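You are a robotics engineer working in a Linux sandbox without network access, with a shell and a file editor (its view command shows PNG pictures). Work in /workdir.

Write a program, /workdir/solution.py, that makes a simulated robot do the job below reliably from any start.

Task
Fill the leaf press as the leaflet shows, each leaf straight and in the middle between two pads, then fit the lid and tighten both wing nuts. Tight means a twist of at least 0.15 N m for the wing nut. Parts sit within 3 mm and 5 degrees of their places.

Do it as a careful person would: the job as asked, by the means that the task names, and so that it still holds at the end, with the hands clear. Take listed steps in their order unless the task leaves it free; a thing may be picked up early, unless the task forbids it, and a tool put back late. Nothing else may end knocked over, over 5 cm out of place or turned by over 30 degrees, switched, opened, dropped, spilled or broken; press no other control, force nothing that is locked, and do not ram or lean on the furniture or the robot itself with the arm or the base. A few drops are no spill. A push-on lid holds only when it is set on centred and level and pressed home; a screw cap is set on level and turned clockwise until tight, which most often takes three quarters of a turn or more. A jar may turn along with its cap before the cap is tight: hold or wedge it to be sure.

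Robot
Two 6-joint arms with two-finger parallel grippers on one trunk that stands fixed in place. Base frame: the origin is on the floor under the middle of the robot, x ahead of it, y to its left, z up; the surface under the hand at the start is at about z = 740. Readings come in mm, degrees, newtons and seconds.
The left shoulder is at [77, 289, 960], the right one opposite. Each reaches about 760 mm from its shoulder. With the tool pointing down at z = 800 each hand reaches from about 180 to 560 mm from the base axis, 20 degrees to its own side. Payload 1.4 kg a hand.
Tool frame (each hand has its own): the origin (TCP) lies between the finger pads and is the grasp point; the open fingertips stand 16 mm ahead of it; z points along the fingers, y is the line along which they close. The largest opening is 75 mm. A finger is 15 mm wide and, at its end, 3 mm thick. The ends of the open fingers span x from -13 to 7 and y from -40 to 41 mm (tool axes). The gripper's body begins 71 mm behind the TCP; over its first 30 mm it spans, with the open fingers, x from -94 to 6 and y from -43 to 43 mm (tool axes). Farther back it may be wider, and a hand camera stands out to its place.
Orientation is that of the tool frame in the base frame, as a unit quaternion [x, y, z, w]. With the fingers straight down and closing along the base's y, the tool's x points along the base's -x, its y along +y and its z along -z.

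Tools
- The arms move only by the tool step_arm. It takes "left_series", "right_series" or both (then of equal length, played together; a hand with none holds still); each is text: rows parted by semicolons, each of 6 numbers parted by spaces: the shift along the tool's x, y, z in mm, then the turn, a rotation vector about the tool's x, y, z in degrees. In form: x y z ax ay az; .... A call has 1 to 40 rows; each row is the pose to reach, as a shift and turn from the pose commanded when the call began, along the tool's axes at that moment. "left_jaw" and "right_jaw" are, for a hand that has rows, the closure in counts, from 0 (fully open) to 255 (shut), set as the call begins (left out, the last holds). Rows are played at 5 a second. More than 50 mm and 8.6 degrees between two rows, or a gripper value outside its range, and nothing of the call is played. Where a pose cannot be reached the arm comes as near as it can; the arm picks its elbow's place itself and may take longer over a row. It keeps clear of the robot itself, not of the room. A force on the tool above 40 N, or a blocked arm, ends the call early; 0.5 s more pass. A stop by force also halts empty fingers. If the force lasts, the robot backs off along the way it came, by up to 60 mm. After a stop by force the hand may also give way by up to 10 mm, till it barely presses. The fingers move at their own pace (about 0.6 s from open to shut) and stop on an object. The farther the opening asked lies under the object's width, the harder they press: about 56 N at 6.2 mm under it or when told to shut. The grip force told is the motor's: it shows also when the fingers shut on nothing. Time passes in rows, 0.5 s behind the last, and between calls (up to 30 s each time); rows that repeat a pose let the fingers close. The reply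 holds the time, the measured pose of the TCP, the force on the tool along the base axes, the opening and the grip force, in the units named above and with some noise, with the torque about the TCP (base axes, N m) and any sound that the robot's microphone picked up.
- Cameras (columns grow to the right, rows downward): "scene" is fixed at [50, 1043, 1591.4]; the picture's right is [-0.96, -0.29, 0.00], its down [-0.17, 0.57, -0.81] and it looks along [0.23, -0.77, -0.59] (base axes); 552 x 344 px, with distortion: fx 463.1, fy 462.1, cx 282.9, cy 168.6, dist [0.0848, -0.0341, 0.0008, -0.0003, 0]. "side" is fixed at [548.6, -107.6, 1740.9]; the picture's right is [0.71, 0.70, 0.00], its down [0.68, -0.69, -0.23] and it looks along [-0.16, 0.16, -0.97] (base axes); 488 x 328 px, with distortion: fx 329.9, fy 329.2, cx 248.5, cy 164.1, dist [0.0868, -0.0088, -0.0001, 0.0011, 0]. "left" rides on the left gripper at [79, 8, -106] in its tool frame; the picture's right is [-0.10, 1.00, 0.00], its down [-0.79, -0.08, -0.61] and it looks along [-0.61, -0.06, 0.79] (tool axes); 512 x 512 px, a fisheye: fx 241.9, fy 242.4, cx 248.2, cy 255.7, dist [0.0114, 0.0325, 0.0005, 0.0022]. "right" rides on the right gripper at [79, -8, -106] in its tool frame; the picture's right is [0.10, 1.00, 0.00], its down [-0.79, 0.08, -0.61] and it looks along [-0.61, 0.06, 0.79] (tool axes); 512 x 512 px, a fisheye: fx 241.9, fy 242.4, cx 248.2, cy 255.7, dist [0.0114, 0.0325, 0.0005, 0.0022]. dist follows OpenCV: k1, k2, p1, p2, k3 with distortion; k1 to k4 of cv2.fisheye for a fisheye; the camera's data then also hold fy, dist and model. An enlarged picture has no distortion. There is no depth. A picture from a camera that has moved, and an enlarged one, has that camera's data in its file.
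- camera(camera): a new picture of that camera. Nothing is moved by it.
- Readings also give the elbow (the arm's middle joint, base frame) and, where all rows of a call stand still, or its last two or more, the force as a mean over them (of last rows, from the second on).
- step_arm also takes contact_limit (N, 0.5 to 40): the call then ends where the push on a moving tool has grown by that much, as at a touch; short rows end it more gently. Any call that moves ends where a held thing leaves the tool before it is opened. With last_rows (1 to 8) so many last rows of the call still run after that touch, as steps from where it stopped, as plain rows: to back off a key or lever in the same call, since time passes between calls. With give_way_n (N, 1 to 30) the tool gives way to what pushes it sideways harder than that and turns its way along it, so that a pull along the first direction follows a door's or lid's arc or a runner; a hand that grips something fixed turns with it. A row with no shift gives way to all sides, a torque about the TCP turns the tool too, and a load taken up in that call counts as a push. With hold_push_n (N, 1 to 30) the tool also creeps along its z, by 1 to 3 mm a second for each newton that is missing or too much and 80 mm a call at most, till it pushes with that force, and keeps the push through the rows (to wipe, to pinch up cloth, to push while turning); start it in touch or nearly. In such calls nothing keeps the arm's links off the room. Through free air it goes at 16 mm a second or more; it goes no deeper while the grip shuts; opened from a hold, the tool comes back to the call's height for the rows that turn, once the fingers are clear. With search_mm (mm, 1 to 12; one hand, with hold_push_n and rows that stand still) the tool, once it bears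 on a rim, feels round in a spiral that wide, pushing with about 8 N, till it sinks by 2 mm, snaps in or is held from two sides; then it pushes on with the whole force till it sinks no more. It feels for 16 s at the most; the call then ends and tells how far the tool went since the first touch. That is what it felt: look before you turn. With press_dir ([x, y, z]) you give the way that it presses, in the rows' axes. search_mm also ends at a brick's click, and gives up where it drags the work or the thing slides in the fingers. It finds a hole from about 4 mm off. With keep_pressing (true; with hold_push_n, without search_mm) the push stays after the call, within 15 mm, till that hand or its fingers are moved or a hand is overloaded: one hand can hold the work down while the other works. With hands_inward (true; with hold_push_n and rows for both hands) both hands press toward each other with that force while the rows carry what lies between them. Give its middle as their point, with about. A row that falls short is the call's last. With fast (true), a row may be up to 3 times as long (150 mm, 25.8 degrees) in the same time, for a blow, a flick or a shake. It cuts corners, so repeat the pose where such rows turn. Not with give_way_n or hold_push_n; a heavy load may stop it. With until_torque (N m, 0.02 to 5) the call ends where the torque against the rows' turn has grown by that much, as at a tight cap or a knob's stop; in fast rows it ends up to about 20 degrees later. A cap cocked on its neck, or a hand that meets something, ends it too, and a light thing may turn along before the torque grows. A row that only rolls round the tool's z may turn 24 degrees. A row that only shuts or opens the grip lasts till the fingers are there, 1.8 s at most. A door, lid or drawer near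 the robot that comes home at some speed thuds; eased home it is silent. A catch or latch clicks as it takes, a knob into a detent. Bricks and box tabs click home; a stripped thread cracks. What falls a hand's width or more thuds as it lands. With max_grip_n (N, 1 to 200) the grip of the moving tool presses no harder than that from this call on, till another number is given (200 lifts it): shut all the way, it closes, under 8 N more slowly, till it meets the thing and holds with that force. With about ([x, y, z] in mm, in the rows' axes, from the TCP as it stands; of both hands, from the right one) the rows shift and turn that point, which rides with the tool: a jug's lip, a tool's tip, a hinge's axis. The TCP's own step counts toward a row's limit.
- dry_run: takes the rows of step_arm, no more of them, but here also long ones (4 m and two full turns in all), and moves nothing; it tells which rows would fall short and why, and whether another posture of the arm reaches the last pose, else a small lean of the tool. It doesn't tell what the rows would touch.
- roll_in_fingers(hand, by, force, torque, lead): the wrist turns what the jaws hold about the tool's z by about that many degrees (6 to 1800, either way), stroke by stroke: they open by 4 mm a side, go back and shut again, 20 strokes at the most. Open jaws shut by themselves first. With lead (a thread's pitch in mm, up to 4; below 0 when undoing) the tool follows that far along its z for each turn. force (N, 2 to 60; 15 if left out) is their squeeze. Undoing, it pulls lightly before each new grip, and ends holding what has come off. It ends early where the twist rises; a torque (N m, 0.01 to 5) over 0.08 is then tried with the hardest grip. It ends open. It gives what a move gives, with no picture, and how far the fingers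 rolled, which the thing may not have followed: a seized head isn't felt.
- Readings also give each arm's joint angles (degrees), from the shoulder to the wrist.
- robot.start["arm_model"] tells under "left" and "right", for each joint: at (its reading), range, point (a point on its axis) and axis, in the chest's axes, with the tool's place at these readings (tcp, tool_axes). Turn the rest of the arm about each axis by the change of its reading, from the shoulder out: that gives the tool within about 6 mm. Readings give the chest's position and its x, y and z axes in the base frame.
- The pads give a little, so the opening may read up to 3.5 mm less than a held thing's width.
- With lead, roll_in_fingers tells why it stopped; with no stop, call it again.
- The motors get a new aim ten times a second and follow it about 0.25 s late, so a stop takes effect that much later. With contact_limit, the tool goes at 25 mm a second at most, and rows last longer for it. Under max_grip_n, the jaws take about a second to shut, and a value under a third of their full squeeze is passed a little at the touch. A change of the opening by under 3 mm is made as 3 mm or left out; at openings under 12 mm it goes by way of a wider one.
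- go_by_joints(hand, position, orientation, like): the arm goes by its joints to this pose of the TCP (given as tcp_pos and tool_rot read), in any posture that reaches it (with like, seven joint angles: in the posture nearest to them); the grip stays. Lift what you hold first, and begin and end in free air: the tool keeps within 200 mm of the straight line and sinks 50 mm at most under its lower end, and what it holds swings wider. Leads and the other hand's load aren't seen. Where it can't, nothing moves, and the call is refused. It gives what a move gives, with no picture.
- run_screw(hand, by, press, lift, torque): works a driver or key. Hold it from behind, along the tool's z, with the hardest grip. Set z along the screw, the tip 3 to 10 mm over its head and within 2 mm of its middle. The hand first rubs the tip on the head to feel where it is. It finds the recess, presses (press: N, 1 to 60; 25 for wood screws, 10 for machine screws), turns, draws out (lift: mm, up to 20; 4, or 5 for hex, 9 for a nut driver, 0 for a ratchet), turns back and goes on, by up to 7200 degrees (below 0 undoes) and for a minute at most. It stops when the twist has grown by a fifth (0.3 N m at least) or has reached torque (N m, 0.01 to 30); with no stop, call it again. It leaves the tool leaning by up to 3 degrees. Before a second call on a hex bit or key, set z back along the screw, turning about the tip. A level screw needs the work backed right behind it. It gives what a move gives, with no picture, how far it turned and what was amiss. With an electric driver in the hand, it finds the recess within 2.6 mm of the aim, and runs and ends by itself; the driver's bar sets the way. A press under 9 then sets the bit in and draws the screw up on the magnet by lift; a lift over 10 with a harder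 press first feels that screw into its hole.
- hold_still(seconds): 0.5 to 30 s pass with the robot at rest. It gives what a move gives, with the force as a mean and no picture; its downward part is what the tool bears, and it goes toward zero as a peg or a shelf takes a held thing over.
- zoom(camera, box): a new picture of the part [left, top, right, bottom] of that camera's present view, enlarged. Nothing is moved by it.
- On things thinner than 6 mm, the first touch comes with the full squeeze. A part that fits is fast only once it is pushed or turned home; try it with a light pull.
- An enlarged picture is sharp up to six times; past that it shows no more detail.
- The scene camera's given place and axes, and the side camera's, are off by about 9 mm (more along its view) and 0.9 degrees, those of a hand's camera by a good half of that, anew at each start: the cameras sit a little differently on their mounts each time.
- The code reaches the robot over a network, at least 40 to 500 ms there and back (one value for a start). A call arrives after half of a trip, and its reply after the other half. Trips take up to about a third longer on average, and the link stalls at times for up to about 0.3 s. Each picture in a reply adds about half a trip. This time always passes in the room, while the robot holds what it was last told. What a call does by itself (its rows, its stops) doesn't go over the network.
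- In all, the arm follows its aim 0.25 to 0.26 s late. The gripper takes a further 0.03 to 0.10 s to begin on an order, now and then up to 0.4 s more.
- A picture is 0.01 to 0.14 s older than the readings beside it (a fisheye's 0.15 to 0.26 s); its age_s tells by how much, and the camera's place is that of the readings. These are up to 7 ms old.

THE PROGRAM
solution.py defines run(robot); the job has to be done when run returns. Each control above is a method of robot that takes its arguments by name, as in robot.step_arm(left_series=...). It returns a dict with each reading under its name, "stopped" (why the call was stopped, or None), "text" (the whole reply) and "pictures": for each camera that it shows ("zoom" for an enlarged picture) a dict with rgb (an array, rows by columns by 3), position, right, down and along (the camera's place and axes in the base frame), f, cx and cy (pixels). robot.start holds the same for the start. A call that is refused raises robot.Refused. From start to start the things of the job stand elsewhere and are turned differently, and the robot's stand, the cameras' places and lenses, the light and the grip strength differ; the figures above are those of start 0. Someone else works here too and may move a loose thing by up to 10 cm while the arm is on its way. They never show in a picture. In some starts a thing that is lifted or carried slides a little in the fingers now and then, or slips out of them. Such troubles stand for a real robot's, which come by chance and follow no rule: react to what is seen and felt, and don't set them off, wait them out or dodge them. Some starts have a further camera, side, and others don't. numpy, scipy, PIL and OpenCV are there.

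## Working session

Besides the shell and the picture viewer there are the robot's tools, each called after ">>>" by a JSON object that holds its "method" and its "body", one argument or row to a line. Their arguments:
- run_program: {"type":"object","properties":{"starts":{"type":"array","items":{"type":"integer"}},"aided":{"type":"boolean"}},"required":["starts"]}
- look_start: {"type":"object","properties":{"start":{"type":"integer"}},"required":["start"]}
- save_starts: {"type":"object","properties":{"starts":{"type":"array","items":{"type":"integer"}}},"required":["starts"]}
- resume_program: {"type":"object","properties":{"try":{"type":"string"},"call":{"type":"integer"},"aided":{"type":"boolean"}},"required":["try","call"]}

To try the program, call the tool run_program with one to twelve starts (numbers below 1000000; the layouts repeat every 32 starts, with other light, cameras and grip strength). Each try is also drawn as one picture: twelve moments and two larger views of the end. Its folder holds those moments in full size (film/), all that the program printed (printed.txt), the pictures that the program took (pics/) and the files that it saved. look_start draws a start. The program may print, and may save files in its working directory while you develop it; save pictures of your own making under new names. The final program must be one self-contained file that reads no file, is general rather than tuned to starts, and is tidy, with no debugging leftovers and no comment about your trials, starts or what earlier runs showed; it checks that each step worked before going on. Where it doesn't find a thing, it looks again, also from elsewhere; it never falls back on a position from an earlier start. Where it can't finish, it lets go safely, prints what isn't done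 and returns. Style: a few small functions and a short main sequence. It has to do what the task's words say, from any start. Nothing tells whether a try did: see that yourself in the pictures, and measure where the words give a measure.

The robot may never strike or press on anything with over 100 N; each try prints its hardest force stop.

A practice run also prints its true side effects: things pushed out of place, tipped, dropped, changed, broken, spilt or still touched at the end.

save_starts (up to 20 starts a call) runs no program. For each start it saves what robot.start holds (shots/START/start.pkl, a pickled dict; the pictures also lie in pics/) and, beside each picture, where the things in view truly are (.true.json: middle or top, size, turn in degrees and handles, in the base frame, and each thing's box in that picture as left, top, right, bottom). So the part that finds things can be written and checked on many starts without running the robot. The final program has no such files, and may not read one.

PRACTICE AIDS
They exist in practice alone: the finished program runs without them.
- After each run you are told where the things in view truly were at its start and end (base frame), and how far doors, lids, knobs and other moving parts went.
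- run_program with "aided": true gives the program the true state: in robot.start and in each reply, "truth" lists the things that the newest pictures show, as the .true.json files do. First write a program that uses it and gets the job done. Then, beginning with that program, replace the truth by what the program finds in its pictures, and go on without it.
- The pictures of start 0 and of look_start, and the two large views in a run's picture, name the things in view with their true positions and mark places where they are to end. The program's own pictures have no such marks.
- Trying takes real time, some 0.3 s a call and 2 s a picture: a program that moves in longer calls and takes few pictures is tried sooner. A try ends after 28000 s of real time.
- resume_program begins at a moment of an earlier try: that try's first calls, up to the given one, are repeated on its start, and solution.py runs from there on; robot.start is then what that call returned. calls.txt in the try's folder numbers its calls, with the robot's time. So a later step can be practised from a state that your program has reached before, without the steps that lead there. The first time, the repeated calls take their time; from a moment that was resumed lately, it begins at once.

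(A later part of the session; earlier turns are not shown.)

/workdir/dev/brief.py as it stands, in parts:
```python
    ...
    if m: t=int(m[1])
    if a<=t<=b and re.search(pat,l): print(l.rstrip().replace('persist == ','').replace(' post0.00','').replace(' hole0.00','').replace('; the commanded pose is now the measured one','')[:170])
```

```bash
cd /workdir; for d in runs/038_start21 runs/038_start14 runs/038_start7; do echo $d; grep -E "  T |DONE|steady|seat_nut" $d/log.txt | sed 's/persist == //; s/ y0)/)/g; s/ y-0)/)/g' | awk '/  T /{ if ($0!=last) print; next} {print}' | cut -c1-260 | awk '{k=$0; sub(/^\[[^]]*\]/,"",k); if (k!=p) print; p=k}' | tail -n +8 | head -40; done
```

```text
runs/038_start21
[192 p46] DONE free_the_leaves  call 115 cpu 9
[234 p56]   T base [292.0, 65.0] y80 | p(-1.8 -1.3 756)
[234 p56] DONE add_layer pad call 142 cpu 11
[278 p65]   T base [292.0, 65.0] y80 | p(-1.8 -1.3 756) RED(-1.0 -0.2 760)
[278 p65] DONE add_layer red leaf call 166 cpu 13
[328 p75]   T base [292.0, 65.0] y80 | p(-1.8 -1.3 756) RED(-1.0 -0.2 760) p(-1.0 -0.2 763)
[328 p75] DONE add_layer pad call 196 cpu 15
[387 p86]   T base [292.0, 65.0] y80 | p(-1.8 -1.3 756) RED(-1.0 -0.2 760) p(-1.0 -0.2 763) YEL(-1.0 -0.2 766)
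[387 p86] DONE add_layer yellow leaf call 228 cpu 19
[437 p96]   T base [292.0, 65.0] y80 | p(-1.8 -1.3 756) RED(-1.0 -0.2 760) p(-1.0 -0.2 763) YEL(-1.0 -0.2 766) p(-0.2 1.0 769)
[437 p96] DONE add_layer pad call 258 cpu 21
[507 p107]   T base [292.0, 65.0] y80 | p(-1.8 -1.3 756) RED(-1.0 -0.2 760) p(-1.0 -0.2 763) YEL(-1.0 -0.2 766) p(-0.2 1.0 769) GRE(-0.0 0.0 772)
[507 p107] DONE add_layer green leaf call 292 cpu 25
[578 p119]   T base [292.0, 65.0] y80 | p(-1.8 -1.3 756) RED(-1.0 -0.2 760) p(-1.0 -0.2 763) YEL(-1.0 -0.2 766) p(-0.2 1.0 769) GRE(-0.0 0.0 772) p(-1.8 -1.3 776)
[578 p119] DONE add_layer pad call 330 cpu 29
[620 p129]   T base [292.0, 65.0] y80 | p(-1.8 -1.3 756) RED(-1.0 -0.2 760) p(-1.0 -0.2 763) YEL(-1.0 -0.2 766) p(-0.2 1.0 769) GRE(-0.0 0.0 772) p(-1.8 -1.3 775) LID(-1.2 0.8 784)
[620 p129] DONE add_layer lid call 358 cpu 32
[733 p143] seat_nut left at [0.4 0.  1.9]
[875 p157] seat_nut left at [-0.7 -0.3 -0.1]
[886 p160]   T base [293.0, 65.0] y80 | p(0.2 -1.0 756) RED(1.0 0.2 760) p(0.8 1.2 763) YEL(1.0 0.2 766) p(0.8 1.2 769 y1) GRE(3.0 0.5 772) p(1.2 -0.8 775) LID(0.8 1.2 784) WIN(-66.1 0.5 806 y-45) WIN(65.9 0.5 806 y-26)
[886 p160] DONE add_nuts  call 514 cpu 49
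[903 p162]   T base [292.0, 65.0] y80 | p(0.2 -1.0 757) RED(1.0 0.2 760) p(1.0 0.2 763 y1) YEL(1.2 -0.8 766) p(1.0 0.2 769 y1) GRE(3.1 -0.5 772) p(1.2 -0.8 776) LID(1.0 0.2 784) WIN(-65.9 -0.5 806 y-45) WIN(66.1 -0.5 806 y-26)
[921 p165]   T base [293.0, 65.0] y80 | p(0.0 0.0 757) RED(0.8 1.2 760) p(0.8 1.2 763) YEL(1.0 0.2 766) p(1.8 1.3 769 y1) GRE(3.0 0.5 772) p(1.0 0.2 776) LID(0.8 1.2 784) WIN(65.9 0.5 805 y-28) WIN(-66.1 0.5 806 y-45)
[937 p167]   T base [293.0, 65.0] y80 | p(0.0 0.0 757) RED(0.8 1.2 760) p(1.8 1.3 763) YEL(2.0 0.3 766) p(1.8 1.3 769 y1) GRE(3.0 0.5 772) p(2.0 0.3 776) LID(1.8 1.3 784) WIN(65.9 0.5 805 y-28) WIN(-66.1 0.5 806 y-45)
[953 p169]   T base [292.0, 66.0] y80 | p(-0.8 -1.2 757) RED(1.0 0.2 760) p(1.0 0.2 763 y1) YEL(1.0 0.2 766) p(1.0 0.2 769 y1) GRE(2.1 -0.6 772) p(1.2 -0.8 776) LID(1.0 0.2 784) WIN(65.9 0.5 804 y-28) WIN(-65.9 -0.5 806 y-45)
[969 p171]   T base [292.0, 66.0] y80 | p(0.2 -1.0 757) RED(1.0 0.2 760) p(1.0 0.2 763 y1) YEL(1.0 0.2 766) p(1.0 0.2 769 y1) GRE(3.1 -0.5 772) p(1.2 -0.8 776) LID(1.0 0.2 784) WIN(65.9 0.5 804 y-28) WIN(-65.9 -0.5 806 y-45)
[985 p173]   T base [292.0, 66.0] y81 | p(0.0 0.0 757 y-1) RED(1.0 0.2 760 y-1) p(1.0 0.2 763) YEL(1.0 0.2 766) p(0.8 1.1 770) GRE(3.0 0.5 773) p(1.1 -0.8 776 y-1) LID(0.8 1.1 785) WIN(65.8 0.3 803 y-29) WIN(-65.9 0.7 806 y-46)
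[1000 p175]   T base [292.0, 66.0] y81 | p(0.0 0.0 757 y-1) RED(1.0 0.2 760 y-1) p(1.0 0.2 763) YEL(1.0 0.2 766) p(0.8 1.1 770) GRE(3.0 0.5 773) p(1.1 -0.8 776 y-1) LID(0.8 1.1 784) WIN(65.8 0.3 803 y-29) WIN(-65.9 0.7 806 y-46)
[1016 p177]   T base [292.0, 66.0] y81 | p(0.0 0.0 757 y-1) RED(1.0 0.2 760 y-1) p(1.0 0.2 763) YEL(1.0 0.2 766) p(0.8 1.1 770) GRE(3.0 0.5 773) p(1.0 0.2 776 y-1) LID(0.8 1.1 784) WIN(65.9 -0.7 802 y-29) WIN(-65.9 0.7 806 y-46)
[1032 p179]   T base [292.0, 66.0] y81 | p(0.0 0.0 757 y-1) RED(1.0 0.2 760 y-1) p(1.0 0.2 763) YEL(1.0 0.2 766 y-1) p(0.8 1.1 769) GRE(3.0 0.5 773 y-1) p(1.1 -0.8 776 y-1) LID(0.8 1.1 784) WIN(65.9 -0.7 802 y-29) WIN(-65.9 0.7 806 y-46)
[1048 p181]   T base [292.0, 66.0] y81 | p(0.0 0.0 756 y-1) RED(1.0 0.2 760 y-1) p(1.0 0.2 763) YEL(1.0 0.2 766 y-1) p(1.0 0.2 769) GRE(3.0 0.5 773) p(1.1 -0.8 776 y-1) LID(0.8 1.1 784) WIN(65.9 -0.7 801 y-29) WIN(-65.9 0.7 806 y-46)
[1063 p183]   T base [292.0, 66.0] y81 | p(0.0 0.0 756 y-1) RED(1.0 0.2 760 y-1) p(1.0 0.2 763) YEL(1.0 0.2 766) p(0.8 1.1 769) GRE(3.0 0.5 773 y-1) p(1.1 -0.8 776 y-1) LID(0.8 1.1 784) WIN(65.8 0.3 801 y-30) WIN(-65.9 0.7 806 y-46)
[1065 p184]   T base [292.0, 66.0] y81 | p(0.0 0.0 756 y-1) RED(1.0 0.2 760 y-1) p(1.0 0.2 763) YEL(1.0 0.2 766) p(0.8 1.1 769) GRE(3.0 0.5 773) p(1.0 0.2 776 y-1) LID(0.8 1.1 784) WIN(65.8 0.3 801 y-30) WIN(-65.9 0.7 806 y-46)
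[1065 p184] DONE tighten  call 595 cpu 51
[1080 p186]   T base [292.0, 66.0] y81 | p(0.0 0.0 756) RED(0.8 1.1 760) p(1.0 0.2 763) YEL(1.0 0.2 766 y-1) p(1.0 0.2 769) GRE(3.0 0.5 773 y-1) p(1.0 0.2 776) LID(0.8 1.1 784) WIN(65.9 -0.7 801 y-30) WIN(-65.9 0.7 806 y-46)
[1096 p189]   T base [292.0, 66.0] y80 | p(-0.2 1.0 756) RED(0.8 1.2 760 y1) p(1.0 0.2 763) YEL(1.0 0.2 766) p(1.0 0.2 769 y1) GRE(3.0 0.5 773) p(1.0 0.2 776 y1) LID(0.8 1.2 784 y1) WIN(65.9 0.5 801 y-29) WIN(-65.9 -0.5 805 y61)
[1112 p191]   T base [291.0, 66.0] y80 | p(0.0 0.0 756) RED(1.0 0.2 760 y1) p(1.0 0.2 763) YEL(1.2 -0.8 766) p(1.0 0.2 769) GRE(3.1 -0.5 773) p(1.0 0.2 776) LID(1.0 0.2 784) WIN(65.9 0.5 801 y-29) WIN(-65.9 -0.5 805 y61)
[1128 p193]   T base [291.0, 66.0] y80 | p(-1.0 -0.2 756) RED(0.8 1.2 760 y1) p(1.0 0.2 763) YEL(1.2 -0.8 766) p(1.0 0.2 769) GRE(2.1 -0.6 773) p(1.0 0.2 776) LID(1.0 0.2 784) WIN(65.9 0.5 801 y-29) WIN(-65.9 -0.5 804 y61)
[1144 p195]   T base [291.0, 66.0] y80 | p(-1.0 -0.2 756) RED(-0.2 1.0 760 y1) p(1.0 0.2 763) YEL(1.0 0.2 766) p(1.0 0.2 769) GRE(2.1 -0.6 773) p(1.0 0.2 776) LID(0.0 0.0 784) WIN(65.9 0.5 801 y-29) WIN(-65.9 -0.5 804 y61)
[1160 p197]   T base [290.0, 66.0] y80 | p(-0.8 -1.2 756) RED(0.0 0.0 760 y1) p(1.2 -0.8 763) YEL(1.2 -0.8 766) p(1.2 -0.8 769) GRE(2.1 -0.6 773) p(1.2 -0.8 776) LID(0.0 0.0 784) WIN(66.1 -0.5 801 y-29) WIN(-65.9 -0.5 803 y61)
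runs/038_start14
[214 p46] DONE free_the_leaves  call 116 cpu 9
[268 p56]   T base [349.0, 79.0] y89 | p(-1.0 1.0 756)
[268 p56] DONE add_layer pad call 147 cpu 11
[326 p67]   T base [349.0, 79.0] y89 | p(-1.0 -1.0 756) RED(-0.0 1.0 760 y1)
[326 p67] DONE add_layer red leaf call 179 cpu 14
[391 p77]   T base [349.0, 79.0] y89 | p(-1.0 -1.0 756) RED(-0.0 1.0 760 y1) p(-0.0 1.0 763)
[391 p77] DONE add_layer pad call 211 cpu 16
[456 p89]   T base [349.0, 79.0] y89 | p(-1.0 -1.0 756) RED(-0.0 1.0 760 y1) p(-0.0 1.0 763) YEL(-0.0 1.0 766 y1)
[456 p89] DONE add_layer yellow leaf call 246 cpu 20
[521 p99]   T base [348.0, 79.0] y89 | p(-1.0 -1.0 756) RED(0.0 0.0 760) p(-1.0 -0.0 763) YEL(0.0 0.0 766) p(1.0 1.0 769)
[521 p99] DONE add_layer pad call 278 cpu 23
[563 p109]   T base [348.0, 79.0] y89 | p(-1.0 -1.0 756) RED(0.0 0.0 760) p(-1.0 -0.0 763) YEL(0.0 0.0 766) p(1.0 1.0 769) GRE(0.0 0.0 772)
[563 p109] DONE add_layer green leaf call 303 cpu 26
[648 p123]   T base [348.0, 79.0] y89 | p(-1.0 -1.0 756) RED(0.0 0.0 760) p(-1.0 -0.0 763) YEL(0.0 0.0 766) p(1.0 1.0 769) GRE(0.0 0.0 772) p(-1.0 -0.0 776)
[648 p123] DONE add_layer pad call 348 cpu 30
[706 p133]   T base [348.0, 79.0] y89 | p(-1.0 -1.0 756) RED(0.0 0.0 760) p(-1.0 -0.0 763) YEL(0.0 0.0 766) p(1.0 1.0 769) GRE(0.0 0.0 772) p(-1.0 -0.0 775) LID(-2.0 -0.0 784 y1)
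[706 p133] DONE add_layer lid call 379 cpu 33
[798 p142] seat_nut left at [ 0.5  0.2 -0.1]
[910 p159] seat_nut left at [1.3 0.6 0.1]
[922 p162]   T base [348.0, 79.0] y89 | p(-1.0 -2.0 756 y-1) RED(0.0 0.0 760 y-1) p(0.0 0.0 763 y-1) YEL(0.0 0.0 766) p(1.0 1.0 769) GRE(1.0 0.0 772 y-1) p(0.0 0.0 775 y-1) LID(-0.0 1.0 784) WIN(-66.0 -0.2 806 y-46) WIN(66.0 -0.8 806 y-29)
[922 p162] DONE add_nuts  call 505 cpu 46
[943 p164]   T base [348.0, 79.0] y88 | p(-1.0 -1.0 756) RED(-0.0 1.0 760) p(-0.0 -0.0 763) YEL(-0.0 -0.0 766 y1) p(1.0 0.0 769 y1) GRE(1.0 0.0 772 y1) p(-0.0 -0.0 775 y1) LID(-0.0 -0.0 784 y1) WIN(-66.0 -1.3 806 y-45) WIN(66.0 0.3 806 y-28)
[962 p167]   T base [348.0, 79.0] y88 | p(0.0 -1.0 757) RED(1.0 1.0 760) p(-0.0 -0.0 763) YEL(1.0 0.0 766 y1) p(2.0 0.1 769 y1) GRE(2.0 0.1 772) p(-0.0 -0.0 775) LID(-0.0 -0.0 784 y1) WIN(66.0 0.3 805 y-30) WIN(-66.0 -1.3 806 y-45)
[980 p169]   T base [349.0, 80.0] y88 | p(-1.0 -0.0 757) RED(-0.1 2.0 760) p(-1.0 1.0 763) YEL(-0.0 1.0 766 y1) p(1.0 1.0 769 y1) GRE(1.0 1.0 772) p(-0.0 1.0 775) LID(-1.0 1.0 784 y1) WIN(66.0 1.3 805 y-30) WIN(-66.0 -0.3 806 y-45)
[999 p171]   T base [348.0, 80.0] y88 | p(-1.0 -1.0 757) RED(-0.0 1.0 760) p(-0.0 -0.0 763) YEL(-0.0 -0.0 766 y1) p(1.0 0.0 769 y1) GRE(1.0 0.0 772) p(-0.0 -0.0 775) LID(-0.0 -0.0 784 y1) WIN(66.0 0.3 804 y-30) WIN(-66.0 -0.3 806 y-45)
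[1016 p173]   T base [348.0, 80.0] y88 | p(0.0 -1.0 757) RED(-0.0 1.0 760) p(-0.0 -0.0 763) YEL(-0.0 -0.0 766 y1) p(1.0 0.0 769 y1) GRE(1.0 0.0 772) p(-0.0 -0.0 775) LID(-0.0 -0.0 784 y1) WIN(66.0 0.3 804 y-30) WIN(-66.0 -0.3 806 y-45)
[1033 p175]   T base [348.0, 80.0] y88 | p(0.0 -1.0 757) RED(-0.0 1.0 760) p(-0.0 -0.0 763) YEL(1.0 0.0 766 y1) p(2.0 0.1 769 y1) GRE(1.0 0.0 772) p(-0.0 -0.0 775) LID(-0.0 -0.0 784 y1) WIN(66.0 0.3 803 y-30) WIN(-66.0 -0.3 806 y-45)
[1052 p177]   T base [349.0, 81.0] y88 | p(-1.0 -0.0 756) RED(-0.1 2.0 760) p(-1.0 1.0 763) YEL(-0.0 1.0 766 y1) p(1.0 1.0 770 y1) GRE(1.0 1.0 773) p(-0.0 1.0 776) LID(-1.0 1.0 784 y1) WIN(66.0 0.3 803 y-30) WIN(-66.1 0.7 806 y-46)
[1070 p179]   T base [348.0, 81.0] y88 | p(-1.0 -0.0 756) RED(-0.0 1.0 760) p(-1.0 -0.0 763) YEL(-0.0 1.0 766 y1) p(1.0 1.0 769 y1) GRE(1.0 0.0 773) p(-0.0 -0.0 776) LID(-1.0 -0.0 784 y1) WIN(66.0 0.3 802 y-30) WIN(-66.0 -0.3 806 y-45)
[1087 p181]   T base [348.0, 81.0] y88 | p(-1.0 -0.0 756) RED(-0.0 1.0 760) p(-1.0 -0.0 763) YEL(-0.0 1.0 766 y1) p(1.0 1.0 769 y1) GRE(1.0 0.0 773) p(-0.0 -0.0 776) LID(-1.0 1.0 784 y1) WIN(66.0 0.3 802 y-30) WIN(-66.0 -0.3 806 y-45)
[1104 p183]   T base [348.0, 81.0] y88 | p(-1.0 -0.0 756) RED(-0.0 1.0 760) p(-1.0 1.0 763) YEL(-0.0 1.0 766 y1) p(1.0 1.0 769 y1) GRE(1.0 1.0 773) p(-0.0 1.0 776) LID(-1.0 1.0 784 y1) WIN(66.0 0.3 801 y-30) WIN(-66.0 -0.3 806 y-45)
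[1121 p185]   T base [348.0, 81.0] y88 | p(-1.0 -0.0 756) RED(-0.0 1.0 760) p(-1.0 1.0 763) YEL(-0.0 1.0 766 y1) p(1.0 1.0 769 y1) GRE(1.0 1.0 773) p(-1.0 1.0 776) LID(-1.0 1.0 784 y1) WIN(66.0 0.3 801 y-30) WIN(-66.0 -0.3 806 y-45)
[1123 p186]   T base [348.0, 81.0] y88 | p(-1.0 -0.0 756) RED(-0.1 2.0 760) p(-1.0 1.0 763) YEL(-0.0 1.0 766 y1) p(1.0 1.0 769 y1) GRE(1.0 1.0 773) p(-1.0 1.0 776) LID(-1.0 1.0 784 y1) WIN(66.0 0.3 801 y-30) WIN(-66.0 -0.3 806 y-45)
[1123 p186] DONE tighten  call 588 cpu 53
[1141 p188]   T base [348.0, 81.0] y88 | p(-1.0 1.0 757) RED(-0.1 2.0 760) p(-1.0 1.0 763) YEL(-0.0 1.0 766 y1) p(1.0 1.0 770) GRE(-0.0 -0.0 773) p(-1.0 1.0 776) LID(-1.0 1.0 784 y1) WIN(66.0 0.3 801 y-30) WIN(-66.0 -0.3 806 y-45)
[1158 p191]   T base [348.0, 80.0] y88 | p(-0.0 -0.0 757) RED(-0.1 2.0 760) p(-0.0 -0.0 763) YEL(-0.0 1.0 766 y1) p(1.0 1.0 770) GRE(1.0 0.0 773) p(-0.0 1.0 776) LID(-0.0 1.0 784) WIN(66.0 0.3 801 y-30) WIN(-66.1 0.7 805 y47)
[1175 p193]   T base [347.0, 80.0] y88 | p(0.0 0.0 756) RED(-0.0 1.0 760) p(0.0 0.0 763) YEL(0.0 0.0 766 y1) p(1.0 0.0 769) GRE(1.0 -1.0 773) p(0.0 0.0 776) LID(0.0 0.0 784) WIN(66.0 0.3 801 y-30) WIN(-66.0 -0.3 805 y46)
[1192 p195]   T base [347.0, 80.0] y88 | p(-1.0 -0.0 756) RED(-0.0 1.0 760) p(0.0 0.0 763) YEL(-0.0 1.0 766 y1) p(1.0 0.0 769) GRE(1.0 0.0 773) p(0.0 0.0 776) LID(-1.0 -0.0 784) WIN(66.0 0.3 801 y-30) WIN(-66.0 -0.3 804 y46)
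[1209 p197]   T base [347.0, 80.0] y88 | p(-1.0 -0.0 756) RED(-0.0 1.0 760) p(0.0 0.0 763) YEL(-0.0 1.0 766 y1) p(1.0 0.0 769) GRE(1.0 0.0 773) p(0.0 0.0 776) LID(-1.0 -0.0 784) WIN(66.0 0.3 801 y-30) WIN(-66.1 0.7 804 y46)
[1226 p199]   T base [346.0, 80.0] y88 | p(-1.0 -0.0 756) RED(-0.0 1.0 760 y-1) p(0.0 0.0 763) YEL(0.0 0.0 766 y1) p(1.0 0.0 769) GRE(1.0 -1.0 773 y-1) p(0.0 0.0 776) LID(-1.0 -0.0 784) WIN(66.1 -0.7 801 y-30) WIN(-66.1 0.7 803 y46)
runs/038_start7
[194 p46] DONE free_the_leaves  call 110 cpu 9
[237 p56]   T base [339.0, 49.0] y90 | p(0.0 1.0 756)
[237 p56] DONE add_layer pad call 136 cpu 11
[297 p68]   T base [339.0, 49.0] y90 | p(0.0 1.0 756) RED(0.0 0.0 760)
[297 p68] DONE add_layer red leaf call 167 cpu 15
[345 p78]   T base [339.0, 49.0] y90 | p(0.0 1.0 756) RED(0.0 0.0 760) p(1.0 1.0 763)
[345 p78] DONE add_layer pad call 195 cpu 17
[433 p94]   T base [338.0, 49.0] y90 | p(0.0 1.0 756) RED(0.0 0.0 760) p(0.0 2.0 763) YEL(-1.0 1.0 766 y-1)
[433 p94] DONE add_layer yellow leaf call 242 cpu 23
[484 p104]   T base [338.0, 49.0] y90 | p(0.0 2.0 756) RED(0.0 1.0 760) p(0.0 2.0 763) YEL(-1.0 1.0 766 y-1) p(-1.0 0.0 769)
[484 p104] DONE add_layer pad call 271 cpu 25
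[524 p113]   T base [338.0, 49.0] y90 | p(0.0 2.0 756) RED(0.0 1.0 760) p(0.0 2.0 763) YEL(-1.0 1.0 766 y-1) p(-1.0 0.0 769) GRE(1.0 0.0 772)
[524 p113] DONE add_layer green leaf call 294 cpu 28
[600 p127]   T base [338.0, 49.0] y90 | p(0.0 2.0 756) RED(0.0 1.0 760) p(0.0 2.0 763) YEL(-1.0 1.0 766 y-1) p(-1.0 0.0 769) GRE(1.0 0.0 772) p(0.0 1.0 776)
[600 p127] DONE add_layer pad call 335 cpu 33
[739 p145]   T base [337.0, 49.0] y90 | p(0.0 1.0 756) RED(0.0 0.0 760) p(0.0 1.0 763) YEL(-1.0 0.0 766 y-1) p(-1.0 -1.0 769) GRE(1.0 0.0 772) p(0.0 0.0 775) LID(1.0 0.0 784)
[739 p145] DONE add_layer lid call 412 cpu 43
[875 p157] seat_nut left at [ 1.7  0.2 -1.1]
[986 p179] seat_nut left at [ 1.1  0.4 -1.2]
[996 p182]   T base [337.0, 48.0] y90 | p(0.0 1.0 756) RED(0.0 0.0 760 y-1) p(0.0 1.0 763 y-1) YEL(-1.0 1.0 766 y-1) p(-1.0 0.0 769 y-1) GRE(1.0 0.0 772) p(0.0 1.0 775 y-1) LID(1.0 1.0 784) WIN(66.0 0.0 806 y-35) WIN(-66.0 1.0 806 y-51)
[996 p182] DONE add_nuts  call 549 cpu 68
[1017 p184]   T base [336.0, 49.0] y89 | p(-0.0 1.0 756) RED(0.0 0.0 760) p(-0.0 1.0 763) YEL(-1.0 -0.0 766) p(-1.0 -0.0 769 y-1) GRE(0.0 0.0 772) p(-0.0 1.0 775) LID(1.0 1.0 784) WIN(66.0 0.2 806 y-35) WIN(-66.0 0.8 806 y-50)
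[1039 p187]   T base [336.0, 49.0] y89 | p(-0.0 1.0 756) RED(0.0 0.0 760) p(-0.0 1.0 763) YEL(-1.0 -0.0 766) p(-1.0 -0.0 769 y-1) GRE(1.0 1.0 772) p(-0.0 1.0 775) LID(1.0 1.0 784) WIN(66.0 0.2 805 y-36) WIN(-66.0 0.8 806 y-50)
[1056 p189]   T base [335.0, 49.0] y89 | p(0.0 0.0 756) RED(0.0 -1.0 760) p(0.0 0.0 763) YEL(0.0 0.0 766) p(-1.0 -1.0 769 y-1) GRE(1.0 0.0 772) p(0.0 0.0 775) LID(1.0 0.0 784) WIN(66.0 -0.8 805 y-37) WIN(-66.0 -0.2 806 y-50)
[1074 p191]   T base [335.0, 50.0] y89 | p(-1.0 -0.0 756) RED(-1.0 -1.0 760) p(0.0 0.0 763) YEL(-1.0 -0.0 766) p(-2.0 -1.0 769 y-1) GRE(0.0 0.0 772) p(0.0 0.0 775) LID(1.0 1.0 784) WIN(66.0 0.2 804 y-37) WIN(-66.0 -0.2 806 y-50)
[1090 p193]   T base [335.0, 50.0] y89 | p(-0.0 1.0 756) RED(0.0 0.0 760) p(-0.0 1.0 763) YEL(-1.0 -0.0 766) p(-2.0 -0.0 769 y-1) GRE(0.0 0.0 772) p(-0.0 1.0 775) LID(1.0 1.0 784) WIN(66.0 0.2 804 y-37) WIN(-66.0 -0.2 806 y-50)
[1107 p195]   T base [335.0, 50.0] y89 | p(-0.0 1.0 756) RED(0.0 0.0 760) p(-0.0 1.0 763) YEL(-1.0 -0.0 766) p(-2.0 -0.0 769) GRE(-0.0 1.0 772) p(-0.0 1.0 775) LID(1.0 1.0 784) WIN(66.0 0.2 803 y-37) WIN(-66.0 -0.2 806 y-50)
[1124 p197]   T base [334.0, 50.0] y89 | p(0.0 0.0 756) RED(0.0 -1.0 760) p(0.0 0.0 763 y1) YEL(-1.0 -0.0 766) p(-1.0 -1.0 769) GRE(0.0 0.0 773) p(0.0 0.0 776 y1) LID(1.0 1.0 784 y1) WIN(66.0 0.2 803 y-37) WIN(-66.0 -0.2 806 y-50)
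[1141 p199]   T base [334.0, 50.0] y89 | p(0.0 0.0 756) RED(0.0 -1.0 760) p(0.0 0.0 763 y1) YEL(-1.0 -0.0 766) p(-1.0 -1.0 769) GRE(0.0 0.0 773) p(-0.0 1.0 776 y1) LID(1.0 1.0 784 y1) WIN(66.0 0.2 802 y-37) WIN(-66.0 -0.2 806 y-50)
[1159 p201]   T base [334.0, 50.0] y89 | p(0.0 0.0 756) RED(0.0 0.0 760) p(-0.0 1.0 763 y1) YEL(-1.0 -0.0 766) p(-1.0 -0.0 769) GRE(0.0 0.0 773) p(-0.0 1.0 776 y1) LID(1.0 1.0 784 y1) WIN(66.0 0.2 802 y-37) WIN(-66.0 -0.2 806 y-50)
[1176 p203]   T base [334.0, 50.0] y89 | p(-0.0 1.0 756) RED(0.0 0.0 760) p(-0.0 1.0 763 y1) YEL(-1.0 -0.0 766) p(-1.0 -0.0 769) GRE(1.0 0.0 773) p(-0.0 1.0 776 y1) LID(1.0 1.0 784 y1) WIN(66.0 1.2 801 y-37) WIN(-66.0 -0.2 806 y-50)
[1194 p205]   T base [334.0, 50.0] y89 | p(-0.0 1.0 756) RED(0.0 0.0 760) p(-0.0 1.0 763 y1) YEL(-1.0 -0.0 766) p(-1.0 -0.0 769) GRE(1.0 1.0 773) p(-0.0 1.0 776 y1) LID(1.0 1.0 784 y1) WIN(66.0 1.2 801 y-37) WIN(-66.0 -0.2 806 y-50)
[1196 p206]   T base [334.0, 50.0] y89 | p(-0.0 1.0 756 y1) RED(0.0 0.0 760) p(-0.0 1.0 763 y1) YEL(-1.0 -0.0 766) p(-1.0 -0.0 769) GRE(1.0 1.0 773) p(-0.0 1.0 776 y1) LID(1.0 1.0 784 y1) WIN(66.0 1.2 801 y-37) WIN(-66.0 -0.2 806 y-50)
[1196 p206] DONE tighten  call 632 cpu 77
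[1212 p208]   T base [334.0, 50.0] y89 | p(0.0 0.0 756) RED(0.0 -1.0 760) p(0.0 0.0 763) YEL(-1.0 -0.0 766) p(-1.0 -0.0 769) GRE(-0.0 1.0 773) p(-0.0 1.0 776) LID(1.0 1.0 784) WIN(66.0 1.2 801 y-37) WIN(-66.0 -0.2 806 y-50)
[1231 p211]   T base [334.0, 50.0] y89 | p(0.0 0.0 756) RED(0.0 0.0 760) p(0.0 0.0 763) YEL(-1.0 -0.0 766) p(-1.0 1.0 769 y1) GRE(-0.0 1.0 773) p(-0.0 1.0 776 y1) LID(1.0 1.0 784) WIN(66.0 1.2 801 y-37) WIN(-66.0 -0.2 805 y45)
[1247 p213]   T base [333.0, 50.0] y89 | p(-1.0 -0.0 756) RED(-1.0 -1.0 760) p(0.0 0.0 763) YEL(-1.0 -0.0 766) p(-2.0 -0.0 769) GRE(0.0 0.0 773) p(-1.0 -0.0 776) LID(0.0 0.0 784) WIN(66.0 0.2 801 y-37) WIN(-66.0 -0.2 805 y45)
[1264 p215]   T base [333.0, 50.0] y89 | p(-1.0 -0.0 756) RED(-1.0 -1.0 760) p(-1.0 -0.0 763) YEL(-1.0 -0.0 766) p(-2.0 -0.0 769) GRE(-0.0 1.0 773) p(-1.0 -0.0 776) LID(0.0 0.0 784) WIN(66.0 0.2 801 y-37) WIN(-66.0 -0.2 804 y45)
[1280 p217]   T base [332.0, 49.0] y89 | p(0.0 0.0 756) RED(0.0 -1.0 760) p(0.0 0.0 763) YEL(-1.0 -1.0 766) p(-1.0 -0.0 769) GRE(1.0 0.0 773) p(0.0 0.0 776) LID(1.0 0.0 784) WIN(66.0 0.2 801 y-38) WIN(-66.0 -0.2 804 y45)
[1297 p219]   T base [332.0, 49.0] y89 | p(0.0 0.0 756) RED(0.0 -1.0 760) p(0.0 0.0 763) YEL(-1.0 -1.0 766) p(-1.0 -0.0 769) GRE(1.0 0.0 773) p(0.0 0.0 776) LID(1.0 0.0 784) WIN(66.0 0.2 801 y-38) WIN(-66.0 -0.2 803 y45)
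```

```bash
cd /workdir; for s in 100 60 104; do echo == $s; grep -E "lies_right|before release|land |seat_nut|plan_move press|bolts 0.[5-9].*tip(1.00|0.[89])" runs/040_start$s/log.txt | awk '/lies_right/{print prev} /lies_right|before release|land |seat_nut|plan_move/{print} {prev=$0}' | sed -E 's/sight_press (left|right) \([^)]*\) top\([^)]*\)//; s/ post0.00 hole0.00//' | cut -c1-110 | head -48; done
```

```text
== 100
[106 p29] plan_move press base (463.8 -44.0 742.2 y37.2 t0.0) right at-3 tilt10 -> (370.0 -10.0 742.0 y100.0 t
[230 p55]  s0.99 bolts 0.90 tip0.97 off[ 0.8  0.9  2.2 -0.1]
[230 p55] lies_right pad OK [ 1.39  1.02 -9.11  0.28 -0.47 -0.09] s0.99 r0.08
[275 p62] lay_leaf before release [-0.4 -0.1 10.9 -0.1 -0.  -0. ]
[278 p63]  s0.99 bolts 0.99 tip1.00 off[0.3 0.9 1.8 0. ]
[278 p63] lies_right red leaf OK [-0.11 -0.32  0.56  0.22 -0.35  0.06] s0.96 r0.16
[322 p72]  s0.99 bolts 0.88 tip1.00 off[ 1.3  0.6  1.7 -0.3]
[322 p72] lies_right pad OK [  1.71   0.74 -16.2    0.23  -0.2   -0.31] s0.99 r0.08
[366 p79] lay_leaf before release [ 0.2 -0.2 11.6 -0.  -0.4 -0.1]
[369 p80]  s0.99 bolts 0.96 tip1.00 off[ 0.2  0.6  2.4 -0.3]
[369 p80] lies_right yellow leaf OK [-1.4  -0.    1.27  0.21 -1.02 -0.04] s0.97 r0.14
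[420 p89]  s0.99 bolts 0.84 tip1.00 off[ 1.8  1.3  2.  -0.1]
[420 p89] lies_right pad OK [  2.1    1.38 -22.33   0.31  -0.53  -0.14] s0.99 r0.06
[479 p98] lay_leaf before release [-0.   0.2 11.1 -0.1  0.1 -0.1]
[479 p98] lay_leaf before release [-0.   0.2 11.1 -0.1  0.1 -0.1]
[482 p99] lies_right green leaf OK [-0.82 -0.55  0.77  0.16 -0.45  0.58] s0.97 r0.14
[567 p115]  s0.99 bolts 0.80 tip1.00 off[ 1.5  1.2  1.6 -0.1]
[567 p115] lies_right pad OK [  1.72   1.22 -29.34   0.21  -0.23  -0.12] s0.99 r0.07
[604 p120]  s0.99 bolts 0.90 tip0.82 off[ 1.4  1.5  1.3 -0.1]
[638 p126] lies_right lid OK [-0.25 -0.1  -0.09  0.41 -0.97 -0.27] s0.99 r0.07
[692 p134] land left from 821.5 got 814.5 lateral [0.3 0.1] F[-0.7  0.3 -0.9]
[704 p134] land left from 818.0 got 812.4 lateral [0.8 0.1] F[ 0.3 -0.2 -0.6]
[704 p134] seat_nut left True at [0.8 0.  1.4]
[792 p144] land right from 821.7 got 815.2 lateral [1.1 0.2] F[-0.8 -0.6 -0.8]
[801 p144] land right from 818.7 got 815.3 lateral [-0.8 -1.1] F[-2.6 -1.1 -0.5]
[813 p144] land right from 818.8 got 815.2 lateral [0.3 0.6] F[1.  0.  1.3]
[826 p144] land right from 818.7 got 812.7 lateral [-0.3  1. ] F[ 0.5 -0.4  1. ]
[826 p144] seat_nut right True at [2.3 0.9 1.5]
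== 60
[116 p29] plan_move press base (366.6 139.8 742.1 y64.9 t0.0) left at0 tilt0 -> (330.0 90.0 742.0 y90.0 t0.0)
[249 p55]  s0.99 bolts 0.95 tip0.89 off[-0.8  0.7 -0.2 -0.2]
[249 p55] lies_right pad OK [ -0.44   0.85 -11.08  -0.01   0.02  -0.19] s0.99 r0.17
[298 p64] lay_leaf before release [ 0.7 -0.5 12.2 -0.   0.1 -0.3]
[298 p64] lay_leaf before release [ 0.7 -0.5 12.2 -0.   0.1 -0.3]
[301 p65] lies_right red leaf OK [ 1.64 -0.32  1.12 -0.19  0.65 -0.13] s0.96 r0.19
[366 p74]  s0.99 bolts 0.98 tip0.97 off[-0.6 -0.4  1.6  0.2]
[366 p74] lies_right pad OK [   0.43    0.32  -16.52   -0.37   -0.08 -179.77] s0.99 r0.09
[520 p96] lay_leaf before release [-0.5 -0.2  9.1 -0.3  0.4 -0.1]
[523 p97]  s0.99 bolts 0.87 tip1.00 off[0.7 0.5 0.9 0.4]
[523 p97] lies_right yellow leaf OK [-0.62 -0.01  0.18 -0.04  0.36 -0.2 ] s0.99 r0.11
[578 p106]  s0.99 bolts 0.73 tip0.91 off[-0.7 -0.3  1.1 -0.2]
[578 p106] lies_right pad OK [  0.75   0.19 -23.54  -0.71  -0.08 179.76] s0.99 r0.11
[617 p113] lay_leaf before release [-0.5  0.1  9.4 -0.2 -0.2 -0. ]
[620 p114]  s0.99 bolts 0.80 tip1.00 off[-1.3 -0.2  1.5 -0.2]
[620 p114] lies_right green leaf OK [-0.43  0.11  0.49 -0.07  0.32 -0.06] s1.00 r0.12
[675 p124]  s0.98 bolts 0.76 tip1.00 off[ 0.1  0.2  1.1 -0.2]
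[675 p124] lies_right pad OK [ -0.09  -0.2  -30.17  -0.67   0.05 179.81] s0.98 r0.07
[956 p147]  s0.98 bolts 0.65 tip1.00 off[-0.4 -1.1  0.4  0.2]
[956 p147] lies_right lid OK [ 0.74  0.74  0.79  0.11 -0.66  0.21] s0.99 r0.07
[988 p155] plan_move press base (286.8 78.3 742.3 y37.8 t0.0) right at-3 tilt10 -> (330.0 90.0 742.0 y90.0 t0.
[1141 p170] land left from 821.4 got 816.3 lateral [-0.2 -0.8] F[-0.4 -0.1 -0.9]
[1153 p170] land left from 819.8 got 813.9 lateral [0.6 0.5] F[-0.4  0.  -1. ]
[1153 p170] seat_nut left True at [ 1.9  0.5 -0.2]
[1325 p189] land left from 821.3 got 816.5 lateral [ 0.6 -0.9] F[-0.3  2.3 -0.5]
[1339 p189] land left from 820.0 got 814.3 lateral [ 1.  -0.7] F[-1.   1.4 -1.4]
[1339 p189] seat_nut left True at [ 2.4 -0.6 -0.3]
== 104
[115 p30] plan_move press base (439.0 105.4 742.3 y149.1 t0.0) left at0 tilt0 -> (380.0 0.0 742.0 y90.0 t0.0)
[257 p56]  s0.99 bolts 0.94 tip1.00 off[-0.  -0.5  1.5  0.1]
[257 p56] lies_right pad OK [ 0.23 -0.45 -9.92  0.08 -0.04  0.08] s0.99 r0.07
[306 p64] lay_leaf before release [-0.1 -0.1 10.8  0.   0.3 -0. ]
[309 p65]  s0.99 bolts 0.94 tip1.00 off[-0.1 -0.1  2.   0.1]
[309 p65] lies_right red leaf OK [ 0.26  0.25 -0.    0.25 -0.02 -0.05] s0.99 r0.13
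[367 p74]  s0.98 bolts 0.89 tip0.97 off[-0.1 -1.2  1.7  0.1]
[367 p74] lies_right pad OK [ -0.08  -1.11 -16.26  -0.06   0.73   0.08] s0.98 r0.09
[430 p83] lay_leaf before release [-0.8 -0.1 11.1  0.   0.5 -0.2]
[433 p84]  s0.99 bolts 0.94 tip1.00 off[-1.6  0.3  1.8  0.4]
[433 p84] lies_right yellow leaf OK [-1.17  1.03 -0.28  0.07 -0.11  0.2 ] s1.00 r0.10
[487 p93]  s0.98 bolts 0.93 tip1.00 off[ 0.4 -0.   1.5 -0. ]
[487 p93] lies_right pad OK [  0.43   0.11 -23.07   0.09  -0.02  -0.02] s0.98 r0.08
[533 p100] lay_leaf before release [ 0.4 -0.3 11.  -0.5  0.1  0.2]
[536 p101]  s0.98 bolts 0.93 tip1.00 off[-1.1  0.3  1.8  0.1]
[536 p101] lies_right green leaf OK [ 0.47 -0.2  -0.04  0.03 -0.12  0.12] s0.98 r0.12
[611 p112]  s0.99 bolts 0.89 tip1.00 off[1.2 0.5 1.3 0.1]
[611 p112] lies_right pad OK [  1.22   0.62 -29.91   0.02  -0.07   0.11] s0.99 r0.07
[723 p128]  s0.99 bolts 0.78 tip1.00 off[ 1.   0.6  2.3 -0.2]
[723 p128] lies_right lid OK [ 1.66  0.4   1.67 -0.12 -0.26 -0.16] s0.97 r0.13 post0.00 hole0.50
[907 p144] land left from 822.8 got 813.7 lateral [1.2 0.1] F[-2.2  0.6 -0.1]
[918 p144] land left from 817.2 got 816.2 lateral [-0.7 -0.2] F[-0.4  0.5  0.1]
[926 p144] land left from 817.2 got 815.9 lateral [ 0.3 -0.1] F[-1.2  1.2  0.4]
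[936 p144] land left from 817.2 got 815.9 lateral [ 0.1 -0.5] F[ 0.7 -0.7  2.3]
[948 p144] land left from 817.2 got 815.6 lateral [ 0.8 -0.5] F[-0.9 -0.2  2.4]
[960 p144] land left from 817.2 got 815.5 lateral [ 1.2 -0.8] F[0.9 0.3 3.9]
[971 p144] land left from 817.2 got 815.5 lateral [-2.1 -0. ] F[ 0.9 -0.8  2.1]
[982 p144] land left from 817.2 got 815.7 lateral [ 2.  -0.8] F[-0.5  0.8  3. ]
[994 p144] land left from 817.2 got 815.3 lateral [ 2.1 -2.4] F[-1.1  1.2  3.4]
[994 p144] seat_nut left False at [ 0.6 -2.5 -0.3]
[1019 p146] land left from 822.8 got 816.3 lateral [1.7 0.9] F[ 1.1 -1.1  0.5]
[1032 p146] land left from 819.8 got 816.3 lateral [-0.1  0. ] F[-1.4  0.5 -0.5]
[1044 p146] land left from 819.8 got 816.4 lateral [ 0.1 -0.6] F[ 1.5 -1.4  0.1]
[1057 p146] land left from 819.8 got 816.4 lateral [-0.1  0.5] F[ 0.7 -1.  -0.3]
[1069 p146] land left from 819.8 got 816.4 lateral [1.3 0.6] F[-0.2  0.1  0.7]
[1082 p146] land left from 819.8 got 816.4 lateral [ 0.6 -0.6] F[-1.3  0.3 -1. ]
[1095 p146] land left from 819.8 got 816.3 lateral [ 0.2 -0.9] F[ 0.4  0.6 -0.2]
[1107 p146] land left from 819.8 got 816.3 lateral [ 0.3 -0.6] F[-2.3  1.7 -0.5]
[1120 p146] land left from 819.8 got 816.5 lateral [ 0.7 -0.2] F[-0.5  1.  -0.5]
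[1120 p146] seat_nut left False at [ 1.1 -0.1 -1.9]
[1234 p160] land left from 822.8 got 817.0 lateral [ 0.4 -0.5] F[-0.8  0.6 -0.3]
[1245 p160] land left from 820.5 got 814.8 lateral [-0.2  0.1] F[-2.2  0.8  0.3]
[1245 p160] seat_nut left True at [0.7 0.2 0.5]
[1341 p173] land right from 823.5 got 817.9 lateral [-0.4 -2.1] F[-0.9 -1.7 -0.4]
[1354 p173] land right from 821.4 got 815.7 lateral [-0.6  0.6] F[-0.7 -0.4 -2. ]
[1354 p173] seat_nut right True at [0.3 0.5 0.2]
```

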